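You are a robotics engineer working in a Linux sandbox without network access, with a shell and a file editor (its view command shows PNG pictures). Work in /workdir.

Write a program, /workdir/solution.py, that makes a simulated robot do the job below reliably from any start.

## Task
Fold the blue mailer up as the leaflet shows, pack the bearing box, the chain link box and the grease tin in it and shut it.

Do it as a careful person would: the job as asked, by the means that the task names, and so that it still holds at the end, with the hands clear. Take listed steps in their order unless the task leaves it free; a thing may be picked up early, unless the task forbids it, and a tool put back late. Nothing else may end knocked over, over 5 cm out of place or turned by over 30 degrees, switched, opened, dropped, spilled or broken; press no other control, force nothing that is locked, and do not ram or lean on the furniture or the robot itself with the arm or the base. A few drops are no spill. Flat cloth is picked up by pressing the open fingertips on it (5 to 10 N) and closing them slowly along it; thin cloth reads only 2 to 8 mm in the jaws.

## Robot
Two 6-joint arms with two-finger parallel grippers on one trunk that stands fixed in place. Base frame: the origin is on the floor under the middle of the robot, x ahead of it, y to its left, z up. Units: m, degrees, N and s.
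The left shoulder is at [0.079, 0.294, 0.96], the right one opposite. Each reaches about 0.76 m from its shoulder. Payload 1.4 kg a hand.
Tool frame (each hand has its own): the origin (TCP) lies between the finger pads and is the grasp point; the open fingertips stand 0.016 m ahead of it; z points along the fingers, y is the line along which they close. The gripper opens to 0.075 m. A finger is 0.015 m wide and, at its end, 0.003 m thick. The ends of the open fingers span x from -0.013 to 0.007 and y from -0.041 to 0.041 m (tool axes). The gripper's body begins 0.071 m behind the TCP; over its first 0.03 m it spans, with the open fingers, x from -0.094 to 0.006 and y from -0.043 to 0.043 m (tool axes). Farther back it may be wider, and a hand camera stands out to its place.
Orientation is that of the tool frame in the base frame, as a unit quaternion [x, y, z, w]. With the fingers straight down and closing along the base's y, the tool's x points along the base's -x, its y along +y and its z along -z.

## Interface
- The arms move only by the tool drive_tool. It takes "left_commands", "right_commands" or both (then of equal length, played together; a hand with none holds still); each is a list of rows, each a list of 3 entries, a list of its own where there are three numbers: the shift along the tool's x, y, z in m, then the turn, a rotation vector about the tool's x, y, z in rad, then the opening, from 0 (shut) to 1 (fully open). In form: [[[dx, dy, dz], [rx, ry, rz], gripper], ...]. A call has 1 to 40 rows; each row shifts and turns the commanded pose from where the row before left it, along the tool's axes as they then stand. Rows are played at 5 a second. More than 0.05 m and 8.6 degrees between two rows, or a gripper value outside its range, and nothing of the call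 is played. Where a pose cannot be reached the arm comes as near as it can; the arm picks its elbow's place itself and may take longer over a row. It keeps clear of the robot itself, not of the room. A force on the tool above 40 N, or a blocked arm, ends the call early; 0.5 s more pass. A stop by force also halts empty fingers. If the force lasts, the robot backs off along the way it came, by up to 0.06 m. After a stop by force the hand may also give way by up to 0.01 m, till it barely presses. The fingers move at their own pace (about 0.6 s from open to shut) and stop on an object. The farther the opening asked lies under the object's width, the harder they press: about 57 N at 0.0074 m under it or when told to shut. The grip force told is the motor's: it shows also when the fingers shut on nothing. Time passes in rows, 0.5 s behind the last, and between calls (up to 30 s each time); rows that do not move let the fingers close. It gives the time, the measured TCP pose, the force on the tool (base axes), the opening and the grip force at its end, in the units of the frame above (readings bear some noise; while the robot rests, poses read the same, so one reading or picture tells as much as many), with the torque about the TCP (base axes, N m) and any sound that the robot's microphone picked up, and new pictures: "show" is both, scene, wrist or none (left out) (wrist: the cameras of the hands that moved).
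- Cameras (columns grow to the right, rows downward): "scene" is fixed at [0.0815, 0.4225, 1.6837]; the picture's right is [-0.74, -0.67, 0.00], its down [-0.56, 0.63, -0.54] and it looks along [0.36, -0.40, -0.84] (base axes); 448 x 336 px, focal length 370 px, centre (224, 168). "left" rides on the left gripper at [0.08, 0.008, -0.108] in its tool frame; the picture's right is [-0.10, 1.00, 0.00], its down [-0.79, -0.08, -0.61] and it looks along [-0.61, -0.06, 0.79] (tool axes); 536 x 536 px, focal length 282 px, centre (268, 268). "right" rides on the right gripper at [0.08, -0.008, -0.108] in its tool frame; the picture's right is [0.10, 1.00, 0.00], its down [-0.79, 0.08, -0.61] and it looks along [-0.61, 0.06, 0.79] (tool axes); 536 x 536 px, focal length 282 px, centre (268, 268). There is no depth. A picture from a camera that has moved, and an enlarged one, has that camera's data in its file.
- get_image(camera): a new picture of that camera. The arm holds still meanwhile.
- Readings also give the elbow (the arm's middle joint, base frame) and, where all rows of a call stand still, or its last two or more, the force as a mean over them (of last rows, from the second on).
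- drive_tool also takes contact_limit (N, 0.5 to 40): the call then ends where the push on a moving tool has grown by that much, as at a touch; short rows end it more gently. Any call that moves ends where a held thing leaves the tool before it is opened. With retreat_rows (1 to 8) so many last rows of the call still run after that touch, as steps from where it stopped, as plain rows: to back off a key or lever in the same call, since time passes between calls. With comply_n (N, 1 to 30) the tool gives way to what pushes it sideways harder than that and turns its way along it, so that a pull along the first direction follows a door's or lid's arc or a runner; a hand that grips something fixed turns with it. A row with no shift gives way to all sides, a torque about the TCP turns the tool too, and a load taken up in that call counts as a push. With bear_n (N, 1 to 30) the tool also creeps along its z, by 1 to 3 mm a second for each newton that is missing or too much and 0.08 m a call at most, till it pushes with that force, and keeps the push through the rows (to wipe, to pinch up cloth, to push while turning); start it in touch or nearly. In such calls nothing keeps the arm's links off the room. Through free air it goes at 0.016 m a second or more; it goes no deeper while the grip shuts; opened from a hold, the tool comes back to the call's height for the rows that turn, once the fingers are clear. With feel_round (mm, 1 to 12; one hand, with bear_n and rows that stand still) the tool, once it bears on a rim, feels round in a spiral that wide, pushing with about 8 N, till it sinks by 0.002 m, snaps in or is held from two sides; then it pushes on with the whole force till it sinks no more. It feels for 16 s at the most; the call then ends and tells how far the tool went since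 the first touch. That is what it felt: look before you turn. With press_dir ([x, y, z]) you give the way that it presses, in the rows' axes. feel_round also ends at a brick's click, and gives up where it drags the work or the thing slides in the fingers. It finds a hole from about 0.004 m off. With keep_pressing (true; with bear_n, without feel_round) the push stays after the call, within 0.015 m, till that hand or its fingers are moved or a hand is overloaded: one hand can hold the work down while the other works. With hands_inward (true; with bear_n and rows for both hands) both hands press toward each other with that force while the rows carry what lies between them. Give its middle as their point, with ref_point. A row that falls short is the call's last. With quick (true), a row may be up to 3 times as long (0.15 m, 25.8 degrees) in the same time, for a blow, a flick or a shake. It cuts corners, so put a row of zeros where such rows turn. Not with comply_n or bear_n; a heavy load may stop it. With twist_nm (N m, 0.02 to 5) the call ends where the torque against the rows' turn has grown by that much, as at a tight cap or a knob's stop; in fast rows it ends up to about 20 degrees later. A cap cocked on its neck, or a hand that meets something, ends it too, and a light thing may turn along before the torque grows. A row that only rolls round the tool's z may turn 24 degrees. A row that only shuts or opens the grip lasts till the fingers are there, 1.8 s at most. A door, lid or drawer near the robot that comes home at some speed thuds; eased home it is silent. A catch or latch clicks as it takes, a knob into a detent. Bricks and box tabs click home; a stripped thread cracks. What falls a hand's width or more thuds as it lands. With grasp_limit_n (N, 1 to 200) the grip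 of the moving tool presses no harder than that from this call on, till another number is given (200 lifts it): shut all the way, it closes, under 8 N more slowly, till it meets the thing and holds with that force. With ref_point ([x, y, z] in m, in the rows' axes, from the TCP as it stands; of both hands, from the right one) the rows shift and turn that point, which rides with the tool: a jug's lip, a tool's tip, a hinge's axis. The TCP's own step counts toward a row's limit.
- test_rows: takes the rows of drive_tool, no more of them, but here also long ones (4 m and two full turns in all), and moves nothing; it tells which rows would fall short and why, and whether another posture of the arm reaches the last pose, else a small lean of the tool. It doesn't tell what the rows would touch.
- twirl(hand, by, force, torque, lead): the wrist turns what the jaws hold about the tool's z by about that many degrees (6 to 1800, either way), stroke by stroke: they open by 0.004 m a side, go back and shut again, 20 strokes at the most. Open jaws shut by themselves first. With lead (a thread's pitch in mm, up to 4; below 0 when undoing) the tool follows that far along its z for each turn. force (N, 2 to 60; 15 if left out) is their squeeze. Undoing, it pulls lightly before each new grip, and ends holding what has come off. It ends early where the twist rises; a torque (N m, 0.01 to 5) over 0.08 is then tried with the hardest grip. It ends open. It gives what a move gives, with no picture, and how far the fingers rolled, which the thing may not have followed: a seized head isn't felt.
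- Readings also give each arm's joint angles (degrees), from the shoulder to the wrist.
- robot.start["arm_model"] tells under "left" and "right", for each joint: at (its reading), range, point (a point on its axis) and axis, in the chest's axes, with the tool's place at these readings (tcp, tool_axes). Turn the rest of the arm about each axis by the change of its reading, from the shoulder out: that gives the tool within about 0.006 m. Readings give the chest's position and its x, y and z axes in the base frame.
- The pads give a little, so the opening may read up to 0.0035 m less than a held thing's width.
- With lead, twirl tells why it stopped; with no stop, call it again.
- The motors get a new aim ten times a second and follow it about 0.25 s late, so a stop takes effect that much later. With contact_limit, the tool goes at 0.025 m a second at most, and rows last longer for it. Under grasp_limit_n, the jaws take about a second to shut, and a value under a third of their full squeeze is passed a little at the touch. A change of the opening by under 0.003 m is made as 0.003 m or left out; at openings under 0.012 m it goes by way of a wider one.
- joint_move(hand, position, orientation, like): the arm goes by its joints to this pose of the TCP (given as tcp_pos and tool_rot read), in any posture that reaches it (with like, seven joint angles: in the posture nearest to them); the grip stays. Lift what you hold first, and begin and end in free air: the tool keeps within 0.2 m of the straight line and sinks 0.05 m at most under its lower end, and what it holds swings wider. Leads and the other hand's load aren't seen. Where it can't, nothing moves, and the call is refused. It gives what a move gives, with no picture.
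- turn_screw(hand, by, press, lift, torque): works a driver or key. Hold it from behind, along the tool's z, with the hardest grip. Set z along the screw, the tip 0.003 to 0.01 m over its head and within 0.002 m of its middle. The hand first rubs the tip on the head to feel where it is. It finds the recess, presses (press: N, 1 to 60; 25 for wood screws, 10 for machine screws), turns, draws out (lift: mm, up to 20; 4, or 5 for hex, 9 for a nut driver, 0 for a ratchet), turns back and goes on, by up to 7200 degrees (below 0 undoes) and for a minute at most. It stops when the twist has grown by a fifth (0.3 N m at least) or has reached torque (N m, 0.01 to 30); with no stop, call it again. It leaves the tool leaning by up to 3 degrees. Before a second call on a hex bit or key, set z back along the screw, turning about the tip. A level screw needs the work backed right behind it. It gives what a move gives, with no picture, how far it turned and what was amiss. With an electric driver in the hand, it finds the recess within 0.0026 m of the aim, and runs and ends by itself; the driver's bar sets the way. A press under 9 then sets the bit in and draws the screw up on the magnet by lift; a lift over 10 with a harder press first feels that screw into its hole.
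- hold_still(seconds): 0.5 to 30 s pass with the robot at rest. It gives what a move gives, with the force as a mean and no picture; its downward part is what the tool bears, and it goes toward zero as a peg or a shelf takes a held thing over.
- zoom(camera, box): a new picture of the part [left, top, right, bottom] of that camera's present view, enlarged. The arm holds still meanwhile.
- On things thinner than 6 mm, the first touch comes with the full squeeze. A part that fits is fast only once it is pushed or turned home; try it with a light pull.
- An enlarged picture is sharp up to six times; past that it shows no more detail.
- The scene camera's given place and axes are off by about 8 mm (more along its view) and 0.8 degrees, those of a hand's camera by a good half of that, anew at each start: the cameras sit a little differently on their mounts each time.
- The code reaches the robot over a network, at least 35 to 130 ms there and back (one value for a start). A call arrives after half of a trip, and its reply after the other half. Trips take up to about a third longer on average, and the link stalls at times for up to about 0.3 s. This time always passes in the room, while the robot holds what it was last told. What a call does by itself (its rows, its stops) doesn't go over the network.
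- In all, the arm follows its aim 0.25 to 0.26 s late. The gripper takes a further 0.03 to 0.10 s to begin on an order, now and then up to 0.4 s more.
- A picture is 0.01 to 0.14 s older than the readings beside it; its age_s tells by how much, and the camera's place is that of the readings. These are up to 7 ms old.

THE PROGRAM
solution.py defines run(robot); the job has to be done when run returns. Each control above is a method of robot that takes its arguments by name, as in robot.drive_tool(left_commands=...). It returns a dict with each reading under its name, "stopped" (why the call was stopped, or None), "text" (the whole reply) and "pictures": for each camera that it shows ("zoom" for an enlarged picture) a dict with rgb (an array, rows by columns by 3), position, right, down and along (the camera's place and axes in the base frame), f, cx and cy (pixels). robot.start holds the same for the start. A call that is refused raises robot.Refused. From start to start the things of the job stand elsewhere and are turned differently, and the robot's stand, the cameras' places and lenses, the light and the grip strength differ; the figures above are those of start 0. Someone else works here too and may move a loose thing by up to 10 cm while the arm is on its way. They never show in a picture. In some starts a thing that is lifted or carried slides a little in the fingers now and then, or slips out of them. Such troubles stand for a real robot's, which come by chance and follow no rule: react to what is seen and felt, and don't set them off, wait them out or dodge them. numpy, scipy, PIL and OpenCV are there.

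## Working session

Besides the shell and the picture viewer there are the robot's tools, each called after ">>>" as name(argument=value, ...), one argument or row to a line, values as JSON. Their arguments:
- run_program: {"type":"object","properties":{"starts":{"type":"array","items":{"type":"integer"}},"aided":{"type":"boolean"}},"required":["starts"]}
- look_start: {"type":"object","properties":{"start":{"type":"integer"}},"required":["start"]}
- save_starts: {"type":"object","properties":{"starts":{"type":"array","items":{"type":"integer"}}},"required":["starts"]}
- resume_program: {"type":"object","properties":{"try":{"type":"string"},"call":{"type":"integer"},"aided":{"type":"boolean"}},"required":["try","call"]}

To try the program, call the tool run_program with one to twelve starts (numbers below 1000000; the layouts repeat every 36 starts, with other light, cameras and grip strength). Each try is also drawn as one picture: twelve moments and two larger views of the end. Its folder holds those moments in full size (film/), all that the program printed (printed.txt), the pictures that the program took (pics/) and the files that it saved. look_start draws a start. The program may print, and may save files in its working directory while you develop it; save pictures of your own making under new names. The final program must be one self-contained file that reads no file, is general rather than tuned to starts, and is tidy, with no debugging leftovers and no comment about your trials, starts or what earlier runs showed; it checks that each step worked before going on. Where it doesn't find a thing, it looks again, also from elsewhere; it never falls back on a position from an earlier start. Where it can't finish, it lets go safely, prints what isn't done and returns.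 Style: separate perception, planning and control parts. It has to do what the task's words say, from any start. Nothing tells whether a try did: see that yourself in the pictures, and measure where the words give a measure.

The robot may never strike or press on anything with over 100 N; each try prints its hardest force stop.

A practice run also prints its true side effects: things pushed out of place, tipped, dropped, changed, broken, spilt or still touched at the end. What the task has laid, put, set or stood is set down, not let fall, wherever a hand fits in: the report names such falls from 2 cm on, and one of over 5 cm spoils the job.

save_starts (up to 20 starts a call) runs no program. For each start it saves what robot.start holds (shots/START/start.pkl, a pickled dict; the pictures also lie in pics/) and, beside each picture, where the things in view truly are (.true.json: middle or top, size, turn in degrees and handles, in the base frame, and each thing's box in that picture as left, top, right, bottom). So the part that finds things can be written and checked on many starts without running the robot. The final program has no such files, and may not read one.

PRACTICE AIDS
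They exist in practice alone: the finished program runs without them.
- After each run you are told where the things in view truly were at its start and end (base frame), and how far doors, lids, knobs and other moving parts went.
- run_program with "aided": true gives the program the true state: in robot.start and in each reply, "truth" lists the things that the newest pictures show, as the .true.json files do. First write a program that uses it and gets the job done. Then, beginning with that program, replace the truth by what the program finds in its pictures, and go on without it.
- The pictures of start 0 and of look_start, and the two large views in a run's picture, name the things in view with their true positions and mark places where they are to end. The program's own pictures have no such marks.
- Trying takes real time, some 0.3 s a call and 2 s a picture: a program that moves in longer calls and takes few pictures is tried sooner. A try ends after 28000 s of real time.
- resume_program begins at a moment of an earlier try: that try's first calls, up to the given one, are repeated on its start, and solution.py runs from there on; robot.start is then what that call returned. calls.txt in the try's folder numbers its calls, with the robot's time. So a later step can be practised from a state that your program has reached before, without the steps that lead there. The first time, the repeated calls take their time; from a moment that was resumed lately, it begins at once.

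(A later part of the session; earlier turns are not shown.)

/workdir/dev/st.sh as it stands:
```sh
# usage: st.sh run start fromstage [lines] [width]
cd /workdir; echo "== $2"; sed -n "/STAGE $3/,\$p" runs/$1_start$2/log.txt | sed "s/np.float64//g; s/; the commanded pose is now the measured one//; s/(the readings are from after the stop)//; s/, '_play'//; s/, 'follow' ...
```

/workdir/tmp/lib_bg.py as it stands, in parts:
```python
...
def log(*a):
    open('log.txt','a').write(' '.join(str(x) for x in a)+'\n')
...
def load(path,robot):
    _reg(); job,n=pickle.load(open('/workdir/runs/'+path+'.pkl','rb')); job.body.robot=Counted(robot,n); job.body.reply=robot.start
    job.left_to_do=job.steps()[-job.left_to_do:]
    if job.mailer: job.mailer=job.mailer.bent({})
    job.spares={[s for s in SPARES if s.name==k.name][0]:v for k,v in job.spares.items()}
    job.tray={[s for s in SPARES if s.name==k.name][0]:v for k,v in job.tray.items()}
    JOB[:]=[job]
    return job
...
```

```bash
cd /workdir; sh dev/st.sh 080 6 s07 130 170 | tail -n +10
```

```text
  see#271 [0.376 0.233] -5 s0.84/225 back=72(69) [floor]
  see#274 [0.374 0.233] -4 s0.84/227 back=73(69) [floor]
plan R lift inner_right 0.0 0.061 0 -1 m8 
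plan L press left [0  0.025 0  ] (15, 0, 0) m19 
  see#278 [0.373 0.232] -4 s0.88/140 
  see#282 [0.372 0.231] -4 s0.98/122 
      #285 innerR=38
      #286 innerR=61
      #287 innerR=28
  see#289 [0.374 0.232] -4 s0.90/278 ebR=73 outerR=-1 innerR=20(28) 
plan R raise_side -1 -0.01 26 -1 m18 
  see#292 [0.376 0.233] -4 s0.97/189 innerR=20(28) 
      #294 ebR=88 efR=88 innerR=50 outerR=86
      #295 ebR=73 efR=74 innerR=29 outerR=41
  see#297 [0.375 0.233] -4 s0.88/387 ebR=72 outerR=40 innerR=20(29) 
STAGE s08 raise the left side wall #297 t686
plan L lift inner_left 0.0 0.061 0 -1 m17 
plan R press right [ 0  -0.025 0  ] (40, -25, 0) m22 
  see#301 [0.374 0.232] -4 s0.92/135 innerR=20(29) 
  see#305 [0.374 0.233] -4 s0.95/126 innerR=20(29) 
      #308 innerL=22
      #309 innerL=18
      #310 innerL=7
  see#312 [0.373 0.232] -4 s0.94/195 ebL=71 outerL=-0 innerL=22(7) innerR=20(29) 
plan L raise_side 1 -0.01 26 -1 m44 
  see#315 [0.376 0.23 ] -4 s0.93/261 innerL=22(7) innerR=20(29) 
      #318 ebL=81 efL=80 innerL=15 outerL=71
      #319 ebL=71 efL=72 innerL=7 outerL=33
  see#321 [0.373 0.231] -4 s0.87/342 ebL=71 outerL=34 innerL=22(7) innerR=20(29) 
STAGE s09 roll in the right side wall #321 t748
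plan R roll -1 -0.01 26 -1 m11 
plan L press left [0  0.04 0 ] (50, -50, 0) m5 
  see#325 [0.374 0.231] -4 s0.84/220 innerL=22(7) innerR=20(29) 
  see#329 [0.374 0.233] -5 s0.96/230 innerL=22(7) innerR=19(29) 
      #332 ebR=100 efR=99 innerR=67 outerR=93
  see#335 [0.373 0.23 ] -4 s0.90/433 front=65 back=69 ebL=71 efL=72 innerL=22(7) ebR=95(99) innerR=47(68) [efL]
plan L brace 1 0.042 24 1 m12 
      #336 innerR=70
  see#337 [0.371 0.231] -4 s0.88/255 innerL=22(7) ebR=95(98) innerR=49(70) 
      #342 ebL=85 ebR=90 efL=86 efR=90 innerR=76 outerR=90
  see#344 [0.372 0.232] -4 s0.88/353 front=85(66) back=86(69) ebL=86 efL=88 innerL=23(7) ebR=95(90) efR=97(90) innerR=51(76) [efL, floor]
      #345 innerR=128
      #346 innerR=122
      #348 ebL=87 efL=88 innerR=119
      #350 ebR=84 efR=84 innerR=71 outerR=55
      #351 ebL=71 ebR=80 efL=72 efR=75
  see#353 [0.372 0.23 ] -5 s0.65/376 front=73(66) back=79(69) ebL=84(71) efL=87(72) innerL=22(7) ebR=95(80) efR=97(75) outerR=92(54) innerR=96(71) [outerR, innerR]
  see#353 [0.372 0.23 ] -5 s0.65/373 front=73(66) back=79(69) ebL=84(71) efL=87(72) innerL=22(7) ebR=95(80) efR=97(75) outerR=92(54) innerR=94(71) [outerR, innerR]
      #354 innerR=68 outerR=48 M=[0.367, 0.232, 0.741] -7 t0
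  see#355 [0.372 0.229] -5 s0.60/552 front=73(66) back=79(69) ebL=82(71) efL=87(72) innerL=22(7) ebR=95(80) efR=97(74) outerR=95(48) innerR=104(68) [outerR, innerR]
  see#355 [0.372 0.229] -5 s0.70/578 front=73(66) back=79(69) ebL=83(71) efL=87(72) innerL=22(7) ebR=95(80) efR=97(74) outerR=53(48) innerR=54(68) 
plan R roll -1 -0.018 20 -1 m11 
plan L press left [-0.008 0.055 0  ] (40, -50, 0) m4 
plan L press left [0  0.04 0 ] (28, -25, 45) m14 4s
      #356 back=79 front=73
  see#357 [0.369 0.232] -8 s0.58/202 ebL=75(71) efL=86(72) innerL=25(7) ebR=94(80) efR=97(74) outerR=53(48) innerR=54(68) 
      #360 ebR=77
  see#361 [0.367 0.231] -7 s0.89/208 ebL=76(71) efL=86(72) innerL=25(7) ebR=94(77) efR=97(74) innerR=51(68) 
      #364 ebR=83 efR=110 innerR=71 outerR=68
  see#367 [0.367 0.229] -7 s0.72/411 front=73 back=77 ebL=72 efL=74 innerL=24(7) ebR=95(83) efR=95(109) outerR=85(67) innerR=48(71) 
plan L brace 1 0.042 24 1 m11 
  see#369 [0.366 0.228] -7 s0.91/254 innerL=23(7) ebR=95(83) efR=95(109) outerR=82(67) innerR=47(71) 
      #374 ebL=86 ebR=86 efL=86 efR=87 innerR=79
  see#376 [0.367 0.228] -7 s0.77/355 front=91(73) back=85(78) ebL=85 efL=86 innerL=23(7) ebR=95(86) efR=95(87) outerR=81(66) innerR=51(79) [efL, floor]
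FAIL the inner wall would not go down [run, work, attempt, close_side, roll_side]
free_hands #377
      #378 ebR=83 innerR=68 outerR=49
      #379 ebL=71 ebR=74 efL=72 efR=74 M=[0.362, 0.229, 0.741] -5 t0
      #382 back=75
  see#385 [0.362 0.227] -6 s0.61/239 front=74 back=76 ebL=87(71) efL=85(72) innerL=23(7) ebR=95(74) efR=95(74) outerR=90(49) innerR=75(68) [front, outerR, innerR]
  see#385 [0.362 0.227] -6 s0.61/239 front=74 back=76 ebL=87(71) efL=85(72) innerL=23(7) ebR=95(74) efR=95(74) outerR=90(49) innerR=75(68) [front, outerR, innerR]
  see#387 [0.364 0.227] -6 s0.70/518 front=73 back=76 ebL=86(71) efL=86(72) innerL=23(7) ebR=95(74) efR=95(74) outerR=48 innerR=51(68) 
plan R roll -1 -0.01 20 -1 m13 
plan L press left [-0.008 0.055 0  ] (40, -50, 0) m5 
  see#390 [0.363 0.225] -5 s0.65/246 ebL=86(71) efL=86(72) innerL=23(7) ebR=95(74) efR=95(74) innerR=50(68) 
      #391 front=69
      #392 front=65
  see#394 [0.363 0.228] -5 s0.77/219 front=73(65) ebL=86(71) efL=86(72) innerL=24(7) ebR=95(74) efR=95(74) innerR=51(68) 
      #398 ebR=78 efR=85 innerR=76 outerR=60
  see#401 [0.363 0.226] -5 s0.57/340 front=64 back=73 ebL=94(71) efL=73 innerL=24(7) ebR=95(78) efR=93(84) outerR=87(60) innerR=44(76) [ebL]
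plan L brace 1 0.042 18 -1 m0 
  see#403 [0.363 0.226] -5 s0.74/102 ebL=100(71) innerL=23(7) ebR=95(78) efR=93(85) outerR=87(60) innerR=44(76) 
      #405 outerL=28
      #406 ebL=60 efL=78 efR=88 outerL=0
  see#408 [0.362 0.227] -5 s0.58/341 front=93(64) back=75 ebL=86(60) efL=80 outerL=30(0) innerL=23(7) ebR=95(79) efR=93(88) outerR=85(60) innerR=44(77) [ebL, floor]
  see#411 [0.361 0.228] -4 s0.61/325 front=93(64) back=75 ebL=80(60) efL=78 outerL=30(0) innerL=23(7) ebR=95(79) efR=93(88) outerR=84(60) innerR=44(77) [ebL, floor]
  see#414 [0.36  0.228] -4 s0.65/323 front=93(64) back=75 ebL=62 efL=78 outerL=29(0) innerL=23(7) ebR=95(80) efR=93(88) outerR=83(60) innerR=44(77) [floor]
FAIL the walls would not stand upright [work, attempt, close_side, roll_side, brace]
free_hands #415
      #416 front=92 innerR=68 M=[0.358, 0.228, 0.742] -4 t0
      #417 ebL=57 ebR=73 efL=72 efR=74 outerR=48 M=[0.33, 0.231, 0.741] -1 t0
      #420 back=72 front=73 outerL=10
  see#423 [0.336 0.229] -1 s0.48/211 front=93(73) back=74 efL=79(72) outerL=29(10) innerL=23(7) ebR=95(73) efR=93(74) outerR=83(48) innerR=44(68) [front, outerR, innerR, 
  see#423 [0.336 0.229] -1 s0.47/212 front=100(73) back=74 efL=78(72) outerL=29(10) innerL=23(7) ebR=95(73) efR=93(74) outerR=83(48) innerR=44(68) [front, outerR, innerR,
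FAIL right hand out of reach, approached as far as the arm can: row 24 (row 24: the arm would meet the robots body; short by 0.005 m and 1.0 degrees) [attempt, recover, o
free_hands #424
      #428 innerR=64 M=[0.338, 0.223, 0.741] 4 t0
  see#431 [0.338 0.223] 3 s0.54/208 front=84(73) back=71 ebL=59(57) efL=75(72) outerL=28(10) innerL=23(7) ebR=95(73) efR=93(74) outerR=83(48) innerR=44(64) [front, outerR
  see#431 [0.338 0.223] 3 s0.55/209 front=82(73) back=71 efL=75(72) outerL=28(10) innerL=23(7) ebR=95(73) efR=93(74) outerR=83(48) innerR=44(64) [front, outerR, innerR]
  see#433 [0.375 0.245] 4 s0.23/432 front=103(73) back=110(72) ebL=62(57) efL=78(72) outerL=27(10) innerL=21(7) ebR=95(73) efR=93(74) outerR=65(47) innerR=51(64) [front, 
  see#433 [0.375 0.245] 4 s0.27/292 front=103(73) back=146(72) ebL=62(57) efL=78(72) outerL=27(10) innerL=21(7) ebR=95(73) efR=93(74) outerR=50(47) innerR=45(64) [front, 
  SEARCH [0.384 0.24 ] -64
  see#434 [0.383 0.242] -66 s0.15/332 front=119(73) back=73 ebL=62(57) efL=78(72) outerL=28(10) innerL=23(7) ebR=95(73) efR=91(74) outerR=77(47) innerR=46(64) [front, bac
  see#436 [0.373 0.224] -1 s0.20/541 front=113(73) back=105(72) ebL=63(57) efL=78(72) outerL=27(10) innerL=23(7) ebR=95(73) efR=93(74) outerR=86(47) innerR=50(64) [front,
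  see#436 [0.37  0.223] -2 s0.24/437 front=47(73) back=106(72) ebL=63(57) efL=80(72) outerL=28(10) innerL=23(7) ebR=96(73) efR=93(74) outerR=88(47) innerR=-29(64) [front,
  SEARCH [0.348 0.252] 8
  see#437 [0.339 0.222] 4 s0.79/554 front=73 back=71 innerL=21(7) ebR=95(73) efR=93(74) outerR=88(47) innerR=43(64) [outerR, innerR]
plan R seat -1 0 18 -1 m13 
      #438 M=[0.38, 0.227, 0.796] 2 t74
  see#439 [0.346 0.218] -0 s0.03/152 back=68(74) innerL=21(7) ebR=95(73) efR=93(74) outerR=88(50) innerR=43(64) [floor]
FAIL the mailer has moved [work, attempt, close_side, prepare, glance]
free_hands #439
END #444 t1147
```

View /workdir/runs/080_start6/film.png

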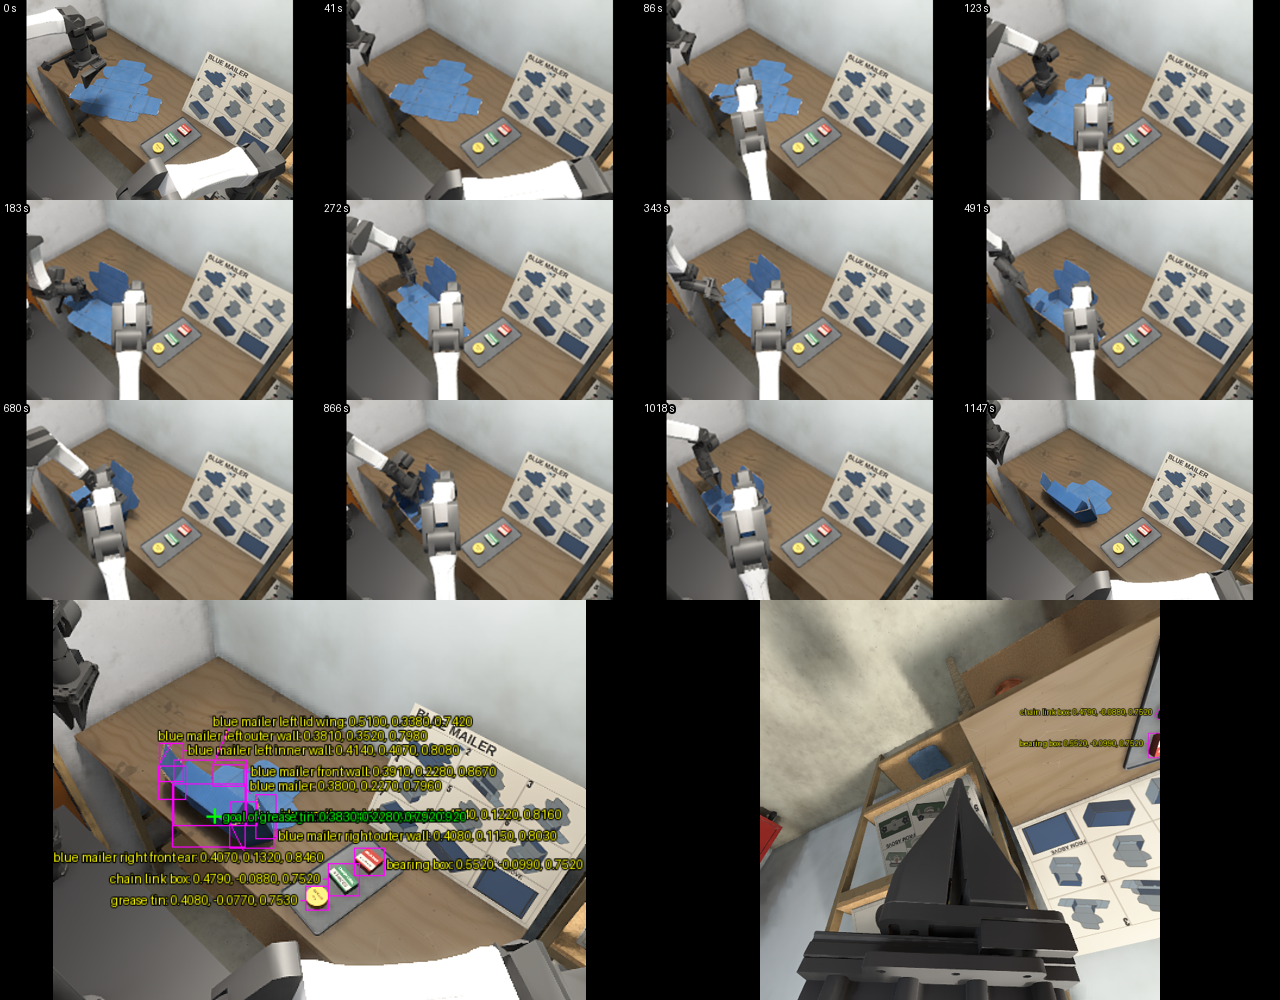

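```bash
cd /workdir; for s in 1 2 3 5 6 7 9 13 18 20 21 25; do echo "== $s"; python3 - <<EOF
import re
out=[]
last={}
for l in open('runs/080_start$s/log.txt'):
    m=re.match(r'STAGE (s\d\d).* t(\d+)',l)
    if m:
        out.append('|'+m[1]+'@'+m[2])
        if m[1]=='s09': break
    elif l.startswith('drag'): out.append('D')
    elif l.startswith('      #'):
        for n,v in re.findall(r'(back|front)=(-?\d+)',l): out.append(n[0].upper()+v); 
    elif l.startswith('  see'):
        for n,v in re.findall(r'(back|front)=(-?\d+)',l):
            if last.get(n)!=v: out.append(n[0]+v); last[n]=v
print(' '.join(out))
EOF
done
```

```text
== 1
|s00@0 |s01@89 D B51 B19 b19 B81 B37 B34 b34 B43 B91 B81 b80 |s02@285 D b78 b76 D b75 F93 F118 F63 f61 b76 b75 B75 F142 F75 f75 |s03@444 D b71 B72 B68 b68 |s04@505 F69 f69 |s05@528 f68 |s06@574 D |s07@641 D |s08@734 F65 D D |s09@1323
== 2
|s00@0 |s01@97 D B78 B35 b33 B42 B131 B88 B80 b80 |s02@270 D b77 b76 D b75 F87 F118 F63 f60 B75 F140 F74 f73 |s03@436 D f74 f68 f74 f54 f19 f73 B71 b71 |s04@534 F67 f67 |s05@558 f66 |s06@605 D B68 b68 |s07@672 D |s08@755 F64 D D D b71 D
== 3
|s00@0 |s01@92 D B79 B35 b33 B41 B91 B81 b80 |s02@262 D B76 F91 F117 F63 f60 F60 F140 F74 f73 f74 |s03@398 D B73 b72 |s04@462 F68 f68 |s05@484 f67 |s06@522 D B70 b70 |s07@589 D |s08@707 F65
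== 5
|s00@0 |s01@84 D B54 B24 B21 b21 B81 B38 B34 b33 B43 B88 B80 b80 |s02@261 D b77 b76 b75 b77 b76 D b77 b75 F87 F118 F62 f61 B75 F141 F74 f75 f74 |s03@423 D B71 b71 |s04@486 F68 f69 |s05@511 f68 f67 |s06@556 D b68 |s07@619 D f64 F63 f70 b74 f66 D b72 D B68 b71 b74 D F61
== 6
|s00@0 |s01@86 D B80 B35 b33 B44 B87 B80 b80 |s02@242 D b76 b75 D b76 b75 b74 F93 F118 F63 f60 b75 b74 B75 F140 F73 f73 |s03@403 D b71 B71 b70 |s04@468 F67 f67 |s05@491 f66 |s06@530 D b69 |s07@602 D b72 b73 |s08@686 |s09@748
== 7
|s00@0 |s01@90 D B79 B35 b33 B41 B87 B80 b80 |s02@261 D b77 b76 b75 D b76 b75 b74 F88 F119 F62 f61 b75 b74 B75 F140 F74 f74 |s03@423 D B71 b71 |s04@483 F67 f67 |s05@508 |s06@545 D B68 b68 |s07@609 D |s08@702 f68 D D D b71
== 9
|s00@0 |s01@86 D B78 B35 B32 b33 B41 B130 B148 B91 B83 B80 b80 |s02@243 D B76 D F91 F117 F63 F60 f60 F141 F74 f75 f74 |s03@409 D B73 b70 |s04@470 F68 f68 |s05@495 f67 |s06@532 D B68 b68 |s07@599 D |s08@747 |s09@817
== 13
|s00@0 |s01@96 D B78 B35 B32 b33 B41 B131 B90 B82 b80 |s02@285 D b76 b75 b76 b75 D B76 F88 F118 F63 f60 F60 F140 F74 f74 |s03@454 D b72 B72 b71 |s04@518 F68 f68 |s05@544 |s06@592 D B69 b68 |s07@660 D f64 F64 D
== 18
|s00@0 |s01@88 D D B78 B35 b33 B40 B87 B80 b80 |s02@288 D b76 b75 D B76 F88 F118 F62 f61 F140 F74 f73 |s03@454 D B73 b71 |s04@522 F67 f67 |s05@547 f66 |s06@584 D B68 b68 |s07@652 D |s08@750
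== 20
|s00@0 |s01@87 D B79 B35 b33 B41 B87 B80 b80 |s02@243 D D b77 b76 b75 D b76 b75 b76 b75 F87 F118 F63 f61 B75 F60 F140 F73 f73 |s03@429 D B71 b70 |s04@492 F63 f60 F60 f62 |s05@552 F65 f65 |s06@588 D b69 |s07@653 D |s08@771
== 21
|s00@0 |s01@177 D D B54 B23 b21 B80 B38 B34 b34 B43 B88 B81 b81 |s02@445 D b77 b76 b75 b74 b75 F87 F118 F62 f61 B75 F141 F74 f75 f74 |s03@592 D B71 b71 |s04@655 F68 f68 |s05@680 f67 |s06@718 D b69 |s07@787 D |s08@872 F64 D D D D D D D
== 25
|s00@0 |s01@93 D D D D B53 B23 B20 b20 B23 B81 B38 B34 b34 B43 B91 B80 b80 |s02@397 D b77 b76 D b75 b76 b75 F87 F118 F62 f60 B75 F141 F74 f74 |s03@562 D B70 b70 |s04@629 F67 f68 |s05@652 f67 |s06@703 D b67 |s07@772 D |s08@935 |s09@1000
```

```bash
cd /workdir; grep -l "click" runs/*/log.txt | tr '\n' ' '; echo; for r in 063 064; do echo == $r; cut -c1-230 runs/${r}_start0/log.txt | head -50; done
```

```text
runs/060_start0/log.txt runs/064_start0/log.txt runs/065_start0/log.txt 
== 063
      #306 back=81 efL=74 front=80 M=[0.382, 0.232, 0.741] -3.0 t0
  see#308 [0.375 0.228] -3.3 s0.97/333 front=80 back=80 ebL=72 efL=74 outerR=23 innerR=19 ['inner_right']
  see#310 [0.374 0.227] -3.2 s0.97/511 front=80 back=80 ebL=70 efL=73 outerR=25 innerR=19 ['inner_right']
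  see#312 [0.374 0.227] -3.2 s0.95/707 front=80 back=80 ebL=70 efL=73 outerR=25 innerR=19 ['inner_right']
plan left lift_stroke inner_left 0.0 0.061 10 -1 m17
hold right (array([ 0.   , -0.025,  0.   ]), (40, -50, 0)) 12.7
  see#315 [0.373 0.229] -3.8 s0.89/213 innerR=20(5) 
      settle [-0.01 -0.27  0.96  0.07  0.16 -0.01] 4.8
    press err [-2 -2 -8] F [-3 -2 17] gap 59.6
  see#320 [0.374 0.229] -3.4 s0.95/119 
      settle [ 0.09 -0.25  0.67 -0.23  0.26  0.12] 3.0
    touch err [-4 -1 -2] F [ 2 10  1] gap 0.0
      #324 innerL=23 topL=62
    work err [ 2 14  2] F [1 4 4] gap 0.0
      #325 innerL=9 topL=29
  see#327 [0.373 0.227] -3.9 s0.90/191 ebL=70 outerL=1 innerL=19(9) innerR=20(5) 
CHECKPOINT s327 327 t 799.2
plan left raise_side_stroke 1 -0.01 26 -1 m44
hold right (array([ 0.  , -0.04,  0.  ]), (28, -25, 0)) 14.1
  see#330 [0.376 0.229] -3.8 s0.94/211 innerL=19(9) innerR=20(5) 
    press err [-3 -1 -5] F [ 0  1 18] gap 59.6
  see#334 [0.377 0.226] -2.9 s0.93/184 innerL=19(9) innerR=20(5) 
      #336 back=72 ebL=88 efL=88 front=74 innerL=16 outerL=87 topL=53
    work err [-2  0 -4] F [2 2 2] gap 0.0
      #337 efL=73 innerL=9 outerL=42 topL=30
  see#339 [0.375 0.226] -3.3 s0.92/450 ebL=70 outerL=41 innerL=20(9) 
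CHECKPOINT s339 339 t 831.1
plan right roll_stroke -1 -0.01 26 -1 m15
hold left (array([0.   , 0.055, 0.   ]), (40, -50, 0)) 6.5
      #341 ebL=70
  see#343 [0.375 0.225] -3.4 s0.80/174 innerL=20(9) 
      #345 front=71
    press err [-2  2 -1] F [ 0  1 17] gap 59.8
  see#347 [0.376 0.23 ] -3.6 s0.93/293 innerL=20(9) innerR=17(5) 
      settle [ 0.64 -0.31  0.19  0.46  0.26  0.15] 4.9
      #350 ebR=103 efR=103 innerR=22 outerR=92 topR=61
    sweep err [5 0 4] F [-2 -4  4] gap 40.3
CHECKPOINT r350 350 t 870.2
  see#353 [0.374 0.227] -3.3 s0.83/349 front=71 back=71 ebL=70 efL=74 innerL=22(9) ebR=92(104) efR=92(104) innerR=43(22) ['ear_back_left']
plan left brace_stroke 1 0.038 24 1 m15
  see#355 [0.373 0.227] -3.3 s0.89/234 innerL=19(9) ebR=92(104) efR=92(104) outerR=96(92) innerR=41(22) 
    press err [-1  0  0] F [ 2  2 13] gap 72.9
      #358 ebL=79 ebR=90 efL=83 efR=90 outerL=37 topR=69
    work err [0 4 0] F [ 0  4 18] gap 32.4
  see#360 [0.375 0.227] -3.5 s0.85/360 front=88 back=82 ebL=88(79) efL=90(83) innerL=20(9) ebR=92(90) efR=92(90) outerR=96(90) innerR=43(21) ['ear_back_left', 'ear_front_left', 'floor']
  see#363 [0.375 0.226] -3.7 s0.89/356 front=91 back=84 ebL=87(82) efL=90(85) innerL=20(9) ebR=92(90) efR=92(90) innerR=45(21) ['ear_back_left', 'ear_front_left', 'floor']
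      #364 ebL=83 efL=86
  see#366 [0.375 0.226] -3.8 s0.89/353 front=92 back=85 ebL=86(83) efL=90(86) innerL=20(9) ebR=92(90) efR=92(90) innerR=46(21) ['ear_front_left', 'floor']
CHECKPOINT r366 366 t 889.3
      #367 innerR=54 topR=99
== 064
      #367 innerR=49 topR=98 M=[0.382, 0.231, 0.741] -3.0 t0
    work err [ 2  3 -1] F [-1 -4  2] gap 36.6
      #368 innerR=111 topR=69
    pinch err [ 4  1 -1] F [ 1  2 -2] gap 8.5
    ease err [ 2  2 -2] F [ 1  4 -1] gap 9.0
      #370 innerR=100 topR=80
   SOUND 370 click, click
    iron err [-3  1 -2] F [-2 -2 22] gap 9.2
    relax err [0 4 4] F [-3 -5  7] gap 9.2
CHECKPOINT r371 371 t 905.9
  see#375 [0.371 0.225] -3.3 s0.91/339 front=91 back=87 innerL=19(9) ebR=92(90) efR=92(90) outerR=92(90) innerR=77(98) ['inner_right']
  see#377 [0.371 0.226] -3.3 s0.86/416 front=91 back=87 innerL=19(9) ebR=92(90) efR=92(90) outerR=92(90) innerR=72(98) ['inner_right']
  see#379 [0.371 0.226] -3.4 s0.86/476 front=91 back=87 innerL=19(9) ebR=92(90) outerR=92(90) innerR=79(98) ['inner_right']
CHECKPOINT r379 379 t 933.7
```

```bash
cd /workdir; cat dev/c_arm.py
```

```text
# =============================================================================
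# Arm model: nominal kinematics, and the errors that are measured anew each time
# =============================================================================

MOVING_JOINTS = [0, 1, 3, 4, 5, 6]


def joint_reading(reply, hand):
    return np.radians(np.array(reply[hand + "_joint angles"])[MOVING_JOINTS])


def pose_reading(reply, hand):
    return Pose(reply[hand + "_tcp_pos"], Rotation.from_quat(reply[hand + "_tool_rot"]).as_matrix())


def picture_pose(picture):
    axes = np.column_stack([picture["right"], picture["down"], picture["along"]])
    return Pose(picture["position"], Rotation.from_matrix(axes).as_matrix())


class Chain:
    """The arm as its motors see it."""

    LINK_MASS = np.array([1.2, 1.0, 0.45, 0.4, 0.6])
    STIFFNESS = np.array([80.0, 80.0, 80.0, 10.0, 10.0, 10.0])

    def __init__(self, start, hand):
        model, chest = start["arm_model"][hand], np.array(start["chest position"])
        self.home = np.radians(np.array(model["at"])[MOVING_JOINTS])
        self.limits = np.radians(np.array(model["range"])[MOVING_JOINTS])
        self.limits[2, 0] = np.radians(26)
        self.points = np.array(model["point"])[MOVING_JOINTS] + chest
        self.axes = np.array([unit(a) for a in np.array(model["axis"])[MOVING_JOINTS]])
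        self.tool = Pose(np.array(model["tcp"]) + chest,
                         Rotation.from_matrix(np.array(model["tool_axes"]).T).as_matrix())
        self._k = np.array([skew(a) for a in self.axes])
        self._kk = self._k @ self._k

    def forward(self, q):
        """The tool's pose, and each joint's point and axis."""
        d = (q - self.home)[:, None, None]
        turns = np.eye(3) + np.sin(d) * self._k + (1 - np.cos(d)) * self._kk
        R, t = np.eye(3), np.zeros(3)
        points, axes = np.empty((6, 3)), np.empty((6, 3))
        for i in range(6):
            points[i], axes[i] = R @ self.points[i] + t, R @ self.axes[i]
            R = R @ turns[i]
            t = points[i] - R @ self.points[i]
        return Pose(R @ self.tool.p + t, R @ self.tool.R), points, axes

    def jacobian(self, q, at=None):
        pose, points, axes = self.forward(q)
        return pose, np.vstack([np.cross(axes, (pose.p if at is None else at) - points).T, axes.T])

    def weight_torque(self, q):
        """Roughly what the arm's own weight puts on each joint, in N m."""
        pose, points, axes = self.forward(q)
        centres = np.vstack([(points[1:4] + points[2:5]) / 2, points[5], pose @ [-0.04, 0, -0.1]])
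        mass = np.cumsum(self.LINK_MASS[::-1])[::-1]
        moment = np.cumsum((centres * self.LINK_MASS[:, None])[::-1], 0)[::-1]
        arm = moment - mass[:, None] * points[1:]
        return np.r_[0, 9.81 * (arm[:, 0] * axes[1:, 1] - arm[:, 1] * axes[1:, 0])]

    def lead(self, q, force):
        """How far the command must lie beyond q for the tool to exert this force, as far as is safe."""
        if not force.any():
            return np.zeros(6)
        lead = self.jacobian(q)[1][:3].T @ force / self.STIFFNESS
        return lead / max(1.0, np.abs(lead).max() / np.radians(9))

    def inverse(self, goal, seed, margin=0.0, steps=40):
        """Joint angles for a pose, and what is left of the error in m."""
        low, high = self.limits[:, 0] + margin, self.limits[:, 1] - margin
        q = np.clip(seed, low, high)
        for _ in range(steps):
            pose, jac = self.jacobian(q)
            error = np.r_[goal.p - pose.p, 0.2 * log_rot(goal.R @ pose.R.T)]
            if error @ error < 1e-10:
                break
            jac[3:] *= 0.2
            step = jac.T @ np.linalg.solve(jac @ jac.T + 5e-5 * np.eye(6), error)
            before, q = q, np.clip(q + step * min(1.0, 0.5 / np.abs(step).max()), low, high)
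            if np.abs(q - before).max() < 2e-5:
                break
        return q, np.linalg.norm(error)


class ArmModel:
    """Where the tool and its camera truly are, given the motors' readings.

    The errors are, six numbers each: joint offsets, the arm's footing, the camera's
    mount, the joints' sag under weight, and their play."""

    PRIOR = np.r_[np.zeros(6), np.radians([0, -0.9, 0]), [0, 0, -0.003], np.zeros(6),
                  np.radians([0, 0.05, 0.08, 0.75, 1.2, 1.3]),
                  np.radians([0.17, 0.1, 0.07, 0.13, 0.17, 0.3])]
    SPREAD = np.r_[np.radians([0.5, 0.6, 0.7, 2.5, 2.0, 1.5]),
                   np.radians([0.4, 0.8, 0.4]), [0.012, 0.012, 0.008],
                   np.radians([0.45, 0.45, 0.45]), [0.005, 0.005, 0.005],
                   np.radians([1e-3, 0.04, 0.08, 0.3, 0.5, 0.6]),
                   np.radians([0.04, 0.04, 0.04, 0.05, 0.06, 0.08])]

    def __init__(self, start, hand):
        self.chain = Chain(start, hand)
        self.mount = pose_reading(start, hand).inverse() @ picture_pose(start["pictures"][hand])
        self.errors = self.PRIOR.copy()

    def _footing(self):
        R, base = exp_rot(self.errors[6:9]), self.chain.points[0]
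        return Pose(base - R @ base + self.errors[9:12], R)

    def _bend(self, q, way):
        return self.errors[:6] + self.errors[18:24] * self.chain.weight_torque(q) - self.errors[24:] * way

    def give(self, q, force):
        """How far the joints give, unseen by the motors, when the tool exerts this force."""
        return -self.errors[18:24] * (self.chain.jacobian(q)[1][:3].T @ force)

    def true_mount(self):
        return Pose(self.mount.p + self.errors[15:18], exp_rot(self.errors[12:15]) @ self.mount.R)

    def tool(self, q, way=0.0):
        """way: for each joint, the sign of its last motion."""
        return self._footing() @ self.chain.forward(q + self._bend(q, way))[0]

    def camera(self, q, way=0.0):
        return self.tool(q, way) @ self.true_mount()

    def camera_jacobian(self, q, way):
        """The camera's shift and turn in the base frame for a change of each error."""
        tool, camera = self.tool(q, way), self.camera(q, way)
        joints = self.chain.jacobian(q + self._bend(q, way), at=self._footing().inverse() @ camera.p)[1]
        zero, eye = np.zeros((3, 3)), np.eye(3)
        footing = np.block([[-skew(camera.p - self.chain.points[0]), eye], [eye, zero]])
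        mount = np.block([[zero, tool.R], [tool.R, zero]])
        return np.hstack([joints, footing, mount, joints * self.chain.weight_torque(q), -joints * way])

    def solve(self, goal, seed, way=0.0, margin=np.radians(3)):
        """The readings at which the tool truly has this pose, and the miss in m."""
        goal = self._footing().inverse() @ goal
        bent, miss = self.chain.inverse(goal, seed + self._bend(seed, way), steps=30, margin=-0.1)
        q = bent - self._bend(bent - self.errors[:6], way)
        over = np.maximum(self.chain.limits[:, 0] + margin - q, q - self.chain.limits[:, 1] + margin)
        return q, miss + 0.2 * max(0.0, over.max())
```

```bash
cd /workdir; for r in 056 057 058 059 060 065; do echo == $r; grep -v "settle\|see#" runs/${r}_start0/log.txt | cut -c1-150 | tail -32; done
```

```text
== 056
o16 front=82.3 back=0.0 outerR=89.2 topR=67.0 innerR=101.7 efR=89.4 gap 16.1 1.5 [1.1, 1.3, 1.5] 0.7984 
#343 M=[0.381, 0.232] -1 ebL=102 efL=111 efR=89 front=82 innerR=102 outerR=89 topR=67 wingR=-1
      #344 innerR=111
p15 front=82.4 back=0.0 outerR=90.0 topR=68.7 innerR=111.3 efR=89.6 gap 9.2 12.0 [0.0, 0.6, 2.8] 0.798 
down front=82.4 back=0.0 outerR=90.0 topR=68.7 innerR=111.3 efR=89.6 gap 9.2 12.2 [2.4, 3.1, 5.8] 0.7976 
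down front=82.4 back=0.0 outerR=90.0 topR=68.7 innerR=111.3 efR=89.6 gap 9.2 11.7 [0.4, 3.2, 8.0] 0.7972 
down front=82.4 back=0.0 outerR=90.0 topR=68.7 innerR=111.3 efR=89.6 gap 9.2 12.0 [0.6, 1.6, 9.0] 0.7967 
#348 M=[0.381, 0.234] -1 ebL=104 efL=115 efR=90 front=82 innerR=111 outerR=90 topR=69 wingR=-1
      #349 efL=110 innerR=102
o16 front=82.2 back=0.0 outerR=90.0 topR=67.1 innerR=101.9 efR=89.6 gap 16.3 1.4 [-1.0, -1.5, 3.2] 0.7927 
time_s: 827.2
left_tcp_pos: [0.3658, 0.326, 0.7763]
left_tool_rot: [-0.684, 0.72, -0.049, -0.107]
left_force: [0.7, 1.3, 0.6]
left_mean force: [0.32, 0.74, 1.3]
left_wrist_torque: [0.03, 0.01, 0.02]
left_finger_gap: 0.0439
left_finger_force: 0.0
left_joint angles: [-18.1, 34.5, 0.0, 113.6, 40.6, 79.7, 68.1]
left_elbow: [0.221, 0.3529, 1.1781]
right_tcp_pos: [0.3691, 0.1601, 0.7927]
right_tool_rot: [0.034, 0.971, 0.033, 0.235]
right_force: [-1.0, -1.5, 3.2]
right_mean force: [-0.55, -1.21, 3.53]
right_wrist_torque: [-0.08, 0.03, 0.03]
right_finger_gap: 0.0163
right_finger_force: 1.4
right_joint angles: [58.8, 62.8, 0.0, 52.3, 47.5, 111.5, 59.4]
right_elbow: [0.1919, -0.0821, 1.0811]
right joints allow a turn about the tool's z of: [50.0, -60.0]
chest position: [0.0001, -0.0003, 0.9599]
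chest axes: [[1.0, 0.0, 0.0], [0.0, 1.0, 0.0], [0.0, 0.0, 1.0]]
== 057
      #340 ebL=103 efL=113 innerR=105 M=[0.381, 0.233, 0.741] -1.0 t0
o12 front=82.3 back=0.0 outerR=90.2 topR=68.6 innerR=105.0 efR=89.8 gap 12.9 1.1 [-0.6, -1.6, 0.9] 0.7981 
      #341 innerR=111
p15 front=82.4 back=0.0 outerR=90.1 topR=68.8 innerR=111.2 efR=89.7 gap 9.2 9.6 [0.1, -1.1, 1.6] 0.7981 
down front=82.4 back=0.0 outerR=90.0 topR=68.8 innerR=111.2 efR=89.6 gap 9.2 9.6 [1.1, 3.7, 6.1] 0.7976 
down front=82.4 back=0.0 outerR=90.0 topR=68.8 innerR=111.2 efR=89.6 gap 9.2 10.1 [0.0, 0.1, 7.7] 0.797 
down front=82.4 back=0.0 outerR=90.2 topR=70.6 innerR=109.5 efR=89.7 gap 9.2 10.9 [-1.4, -0.8, 11.6] 0.7956 
down front=82.5 back=0.0 outerR=90.3 topR=71.4 innerR=108.7 efR=89.9 gap 9.2 10.8 [-2.0, -1.5, 13.8] 0.7944 
      #346 innerR=108 topR=72
down front=82.6 back=0.0 outerR=90.4 topR=71.8 innerR=108.3 efR=90.0 gap 9.4 11.5 [-3.4, -4.6, 15.6] 0.7919 
      #347 efL=120 innerR=106 topR=75
down front=82.7 back=85.0 outerR=90.3 topR=74.7 innerR=105.5 efR=89.9 gap 9.2 10.8 [-3.5, -4.1, 14.1] 0.7793 
      #348 efL=123
down front=83.0 back=84.9 outerR=90.3 topR=76.4 innerR=103.8 efR=89.9 gap 9.4 11.0 [-3.8, -5.2, 14.3] 0.7672 
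#349 M=[0.383, 0.236] -1 back=85 ebL=106 efL=123 efR=90 front=83 innerR=104 outerR=90 topR=76
p30 front=83.0 back=84.9 outerR=90.3 topR=76.6 innerR=103.7 efR=89.9 gap 9.0 22.5 [-5.9, -7.6, 15.0] 0.7669 
      #351 M=[0.383, 0.237, 0.741] -1.0 t0
down front=83.0 back=84.9 outerR=90.3 topR=76.9 innerR=103.4 efR=89.9 gap 9.0 22.7 [-8.0, -10.2, 20.2] 0.7657 
      #352 ebL=106 efL=131 innerR=103 topR=77
down front=83.0 back=84.9 outerR=90.3 topR=77.4 innerR=102.9 efR=89.9 gap 9.0 22.7 [-5.0, -5.0, 23.2] 0.7647 
#353 M=[0.385, 0.239] -1 back=85 ebL=106 efL=131 efR=90 front=83 innerR=103 outerR=90 topR=77
== 058
      #354 M=[0.385, 0.239, 0.741] -1.0 t0
ease front=83.0 back=84.9 outerR=89.9 topR=77.6 innerR=102.7 efR=89.5 gap 9.0 22.3 [-0.9, 2.2, 9.6] 0.768 
o13 front=82.9 back=84.5 outerR=89.7 topR=76.6 innerR=102.6 efR=89.5 gap 13.1 2.0 [0.4, 0.1, 6.8] 0.7653 
o20 front=82.9 back=84.4 outerR=89.7 topR=76.6 innerR=102.6 efR=89.5 gap 20.0 0.1 [-0.5, -0.1, 7.3] 0.7653 
      #357 efL=134
o30 front=82.9 back=84.4 outerR=89.7 topR=76.6 innerR=102.6 efR=89.5 gap 29.9 0.0 [-0.9, -2.8, 7.9] 0.7649 
#358 M=[0.385, 0.241] 0 back=84 ebL=107 efL=134 efR=90 front=83 innerR=103 outerR=90 topR=77
      #359 ebL=85 efL=79 M=[0.39, 0.224, 0.741] 2.0 t0
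up front=82.9 back=0.0 outerR=89.6 topR=76.5 innerR=102.6 efR=89.5 gap 29.9 0.0 [1.8, 3.7, -0.3] 0.7919 
#360 M=[0.39, 0.224] 2 ebL=85 efL=79 efR=90 front=83 innerR=103 outerR=90 topR=76
== 059
      #361 efL=76 M=[0.391, 0.223, 0.741] 2.0 t0
      #362 ebL=70 M=[0.388, 0.221, 0.741] 4.0 t0
resync left [-0.1 -0.4 -0.4  0.7 -0.1 -0.2]
resync right [ 0.  -0.1 -1.   0.8 -0.1 -0.1]
CHECKPOINT e 367 t 856.5
EXC JobFailed('the right hand has no room to work') [('plan', 1684)]
== 060
plan right seat_stroke -1 0 26 -1 m14
      #368 M=[0.388, 0.221, 0.741] 4.0 t0
snap a #373 M=[0.388, 0.221] 4 back=84 ebL=70 efL=76 efR=90 front=83 innerR=103 outerR=90 topR=76 wingR=-1 tip [  7.3 -89.6  76.6] err [1 1 5] F [3 4 
0 front=82.9 back=83.6 outerR=89.6 topR=76.5 innerR=102.6
err [-2 -3  0] F [1 2 0]
4 front=82.9 back=83.6 outerR=89.6 topR=76.5 innerR=102.6
err [-3 -3 -1] F [-1 -4  4]
8 front=83.0 back=83.6 outerR=89.6 topR=77.5 innerR=101.7
err [-3 -3 -2] F [-1 -2  7]
      #377 innerR=99 topR=80
12 front=83.1 back=83.6 outerR=89.6 topR=80.0 innerR=99.3
err [-4 -3 -3] F [-1 -2 12]
      #378 back=87 front=87
   SOUND 378 ['heard: click, click'] ['heard']
16 front=87.4 back=87.4 outerR=89.6 topR=80.4 innerR=98.9
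err [-5 -3 -4] F [-1  2 17]
20 front=87.5 back=87.5 outerR=89.6 topR=80.4 innerR=98.9
err [-6 -4 -5] F [ 0  0 20]
25 front=87.5 back=87.6 outerR=89.6 topR=80.6 innerR=98.7
err [-7 -5 -8] F [-1 -1 23]
30 front=87.6 back=87.6 outerR=89.6 topR=80.6 innerR=98.6
err [-7 -4 -8] F [-1 -1 22]
snap b #382 M=[0.388, 0.221] 4 back=88 ebL=70 efL=76 efR=90 front=88 innerR=99 outerR=90 topR=81 wingR=-1 tip [ -2.3 -94.1  57.4] err [-7 -4 -8] F [-1
end front=87.6 back=87.7 outerR=89.6 topR=80.6 innerR=98.6
snap c #384 M=[0.388, 0.221] 4 back=88 efL=76 efR=90 front=88 innerR=99 outerR=90 topR=81 wingR=-1 tip [  4.  -91.9 105.3] err [ 0 -4  0] F [-3 -5 -2]
CHECKPOINT f 384 t 877.9
== 065
CHECKPOINT t1 381 t 933.8
plan left roll_stroke 1 -0.01 26 -1 m15
hold right (-0.01, 26) 13.7
      #382 M=[0.38, 0.231, 0.741] -3.0 t0
    press err [ -4   1 -13] F [-1  2 13] gap 9.7
      #389 ebL=90 efL=90 innerL=19 outerL=90 topL=78
    sweep err [ 4  2 -1] F [3 2 2] gap 40.0
      #390 innerL=48 topL=99
    work err [4 1 0] F [0 0 4] gap 36.3
      #391 innerL=108 topL=72
    pinch err [4 1 2] F [-3 -1  4] gap 8.5
    ease err [4 0 1] F [-3 -2  4] gap 9.0
      #393 innerL=100 topL=81
   SOUND 393 click, click
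    iron err [ 1 -1  0] F [-1  0 20] gap 9.2
    relax err [ 5 -1  2] F [-3  0 14] gap 9.2
CHECKPOINT t2 397 t 981.5
      #399 M=[0.377, 0.131, 0.743] 0.0 t2
      #402 M=[0.376, 0.131, 0.741] 1.0 t0
CHECKPOINT t3 403 t 994.8
```

```bash
cd /workdir; for k in front back topR topL innerR innerL outerR outerL ebL efL wingR wingL; do echo -n "$k: "; grep -ho " $k=1[0-9][0-9]" runs/*/log.txt | sed 's/.*=//' | sort -n | uniq -c | tail -7 | awk '{printf "%s(x%s) ",$2,$1}'; echo; done; grep -h "front=1[5-7][0-9]" runs/*/log.txt | head -5 | cut -c1-200; grep -l "front=1[5-7][0-9]" runs/*/log.txt | tr '\n' ' '; cat runs/080_start6/calls.txt | sed -n 338,352p | cut -c1-200
```

```text
front: 118(x9) 119(x2) 137(x1) 140(x9) 141(x5) 142(x2) 143(x2) 
back: 130(x1) 131(x3) 140(x1) 146(x1) 148(x2) 150(x1) 155(x1) 
topR: 
topL: 
innerR: 113(x1) 119(x2) 121(x1) 122(x2) 125(x1) 128(x1) 154(x1) 
innerL: 116(x6) 118(x7) 119(x6) 120(x11) 121(x2) 122(x7) 130(x1) 
outerR: 100(x1) 108(x1) 113(x1) 114(x1) 178(x1) 182(x1) 
outerL: 104(x1) 132(x1) 
ebL: 139(x3) 140(x4) 141(x1) 142(x1) 153(x1) 156(x1) 159(x1) 
efL: 142(x1) 143(x4) 144(x2) 145(x3) 147(x1) 148(x1) 159(x1) 
wingR: 104(x1) 127(x1) 128(x2) 157(x1) 159(x1) 168(x1) 169(x1) 
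wingL: 128(x2) 133(x1) 150(x1) 157(x1) 161(x1) 168(x2) 170(x1) 
338 796.3 s drive_tool
339 797.5 s drive_tool
340 798.6 s drive_tool
341 800.6 s drive_tool
342 803.0 s drive_tool
343 803.0 s get_image
344 803.1 s get_image
345 808.4 s drive_tool
346 813.0 s drive_tool
347 815.0 s drive_tool
348 817.9 s drive_tool
349 819.3 s drive_tool
350 824.3 s drive_tool
351 827.3 s drive_tool
352 827.3 s get_image
```

```bash
cd /workdir; python3 - <<'EOF'
import json,glob
T=json.load(open(glob.glob('shots/6/pics/*scene.true.json')[0]))['things']
for t in T:
    if 'mailer' in t['name'] and ('left' not in t['name']): print({k:v for k,v in t.items() if k not in ('box',)})
EOF
```

```text
{'name': 'blue mailer', 'centre': [0.473, 0.274, 0.741], 'size': [0.186, 0.113, 0.003], 'yaw': -62.0, 'tilt': 0, 'foot_top_z': [0.74, 0.743]}
{'name': 'blue mailer inside', 'top': [0.477, 0.276, 0.743], 'size': [0.142, 0.086], 'yaw': -62.0}
{'name': 'blue mailer front wall', 'centre': [0.396, 0.232, 0.741], 'moves': 'turns', 'axis': [-0.47, 0.88, 0.0], 'pivot': [0.424, 0.247, 0.741], 'now': 0.0, 'shut_open': [90.0, 0.0]}
{'name': 'blue mailer right front ear', 'centre': [0.452, 0.132, 0.741], 'handles': [[0.464, 0.116, 0.741]], 'moves': 'turns', 'axis': [-0.88, -0.47, 0.0], 'pivot': [0.438, 0.153, 0.741], 'now': -0.0, 'shut_open': [90.0, 0.0]}
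{'name': 'blue mailer right outer wall', 'centre': [0.533, 0.164, 0.741], 'moves': 'turns', 'axis': [-0.88, -0.47, 0.0], 'pivot': [0.518, 0.192, 0.741], 'now': -0.0, 'shut_open': [90.0, 0.0]}
{'name': 'blue mailer back wall', 'centre': [0.551, 0.316, 0.741], 'moves': 'turns', 'axis': [0.47, -0.88, 0.0], 'pivot': [0.523, 0.301, 0.741], 'now': -0.0, 'shut_open': [90.0, 0.0]}
{'name': 'blue mailer right wall top', 'centre': [0.549, 0.133, 0.741], 'moves': 'turns', 'axis': [-0.88, -0.47, 0.0], 'pivot': [0.548, 0.136, 0.741], 'now': 0.0, 'shut_open': [90.0, 0.0]}
{'name': 'blue mailer right inner wall', 'centre': [0.566, 0.103, 0.741], 'handles': [[0.577, 0.083, 0.741]], 'moves': 'turns', 'axis': [-0.88, -0.47, 0.0], 'pivot': [0.551, 0.13, 0.741], 'now': 0.0, 'shut_open': [90.0, 0.0]}
```

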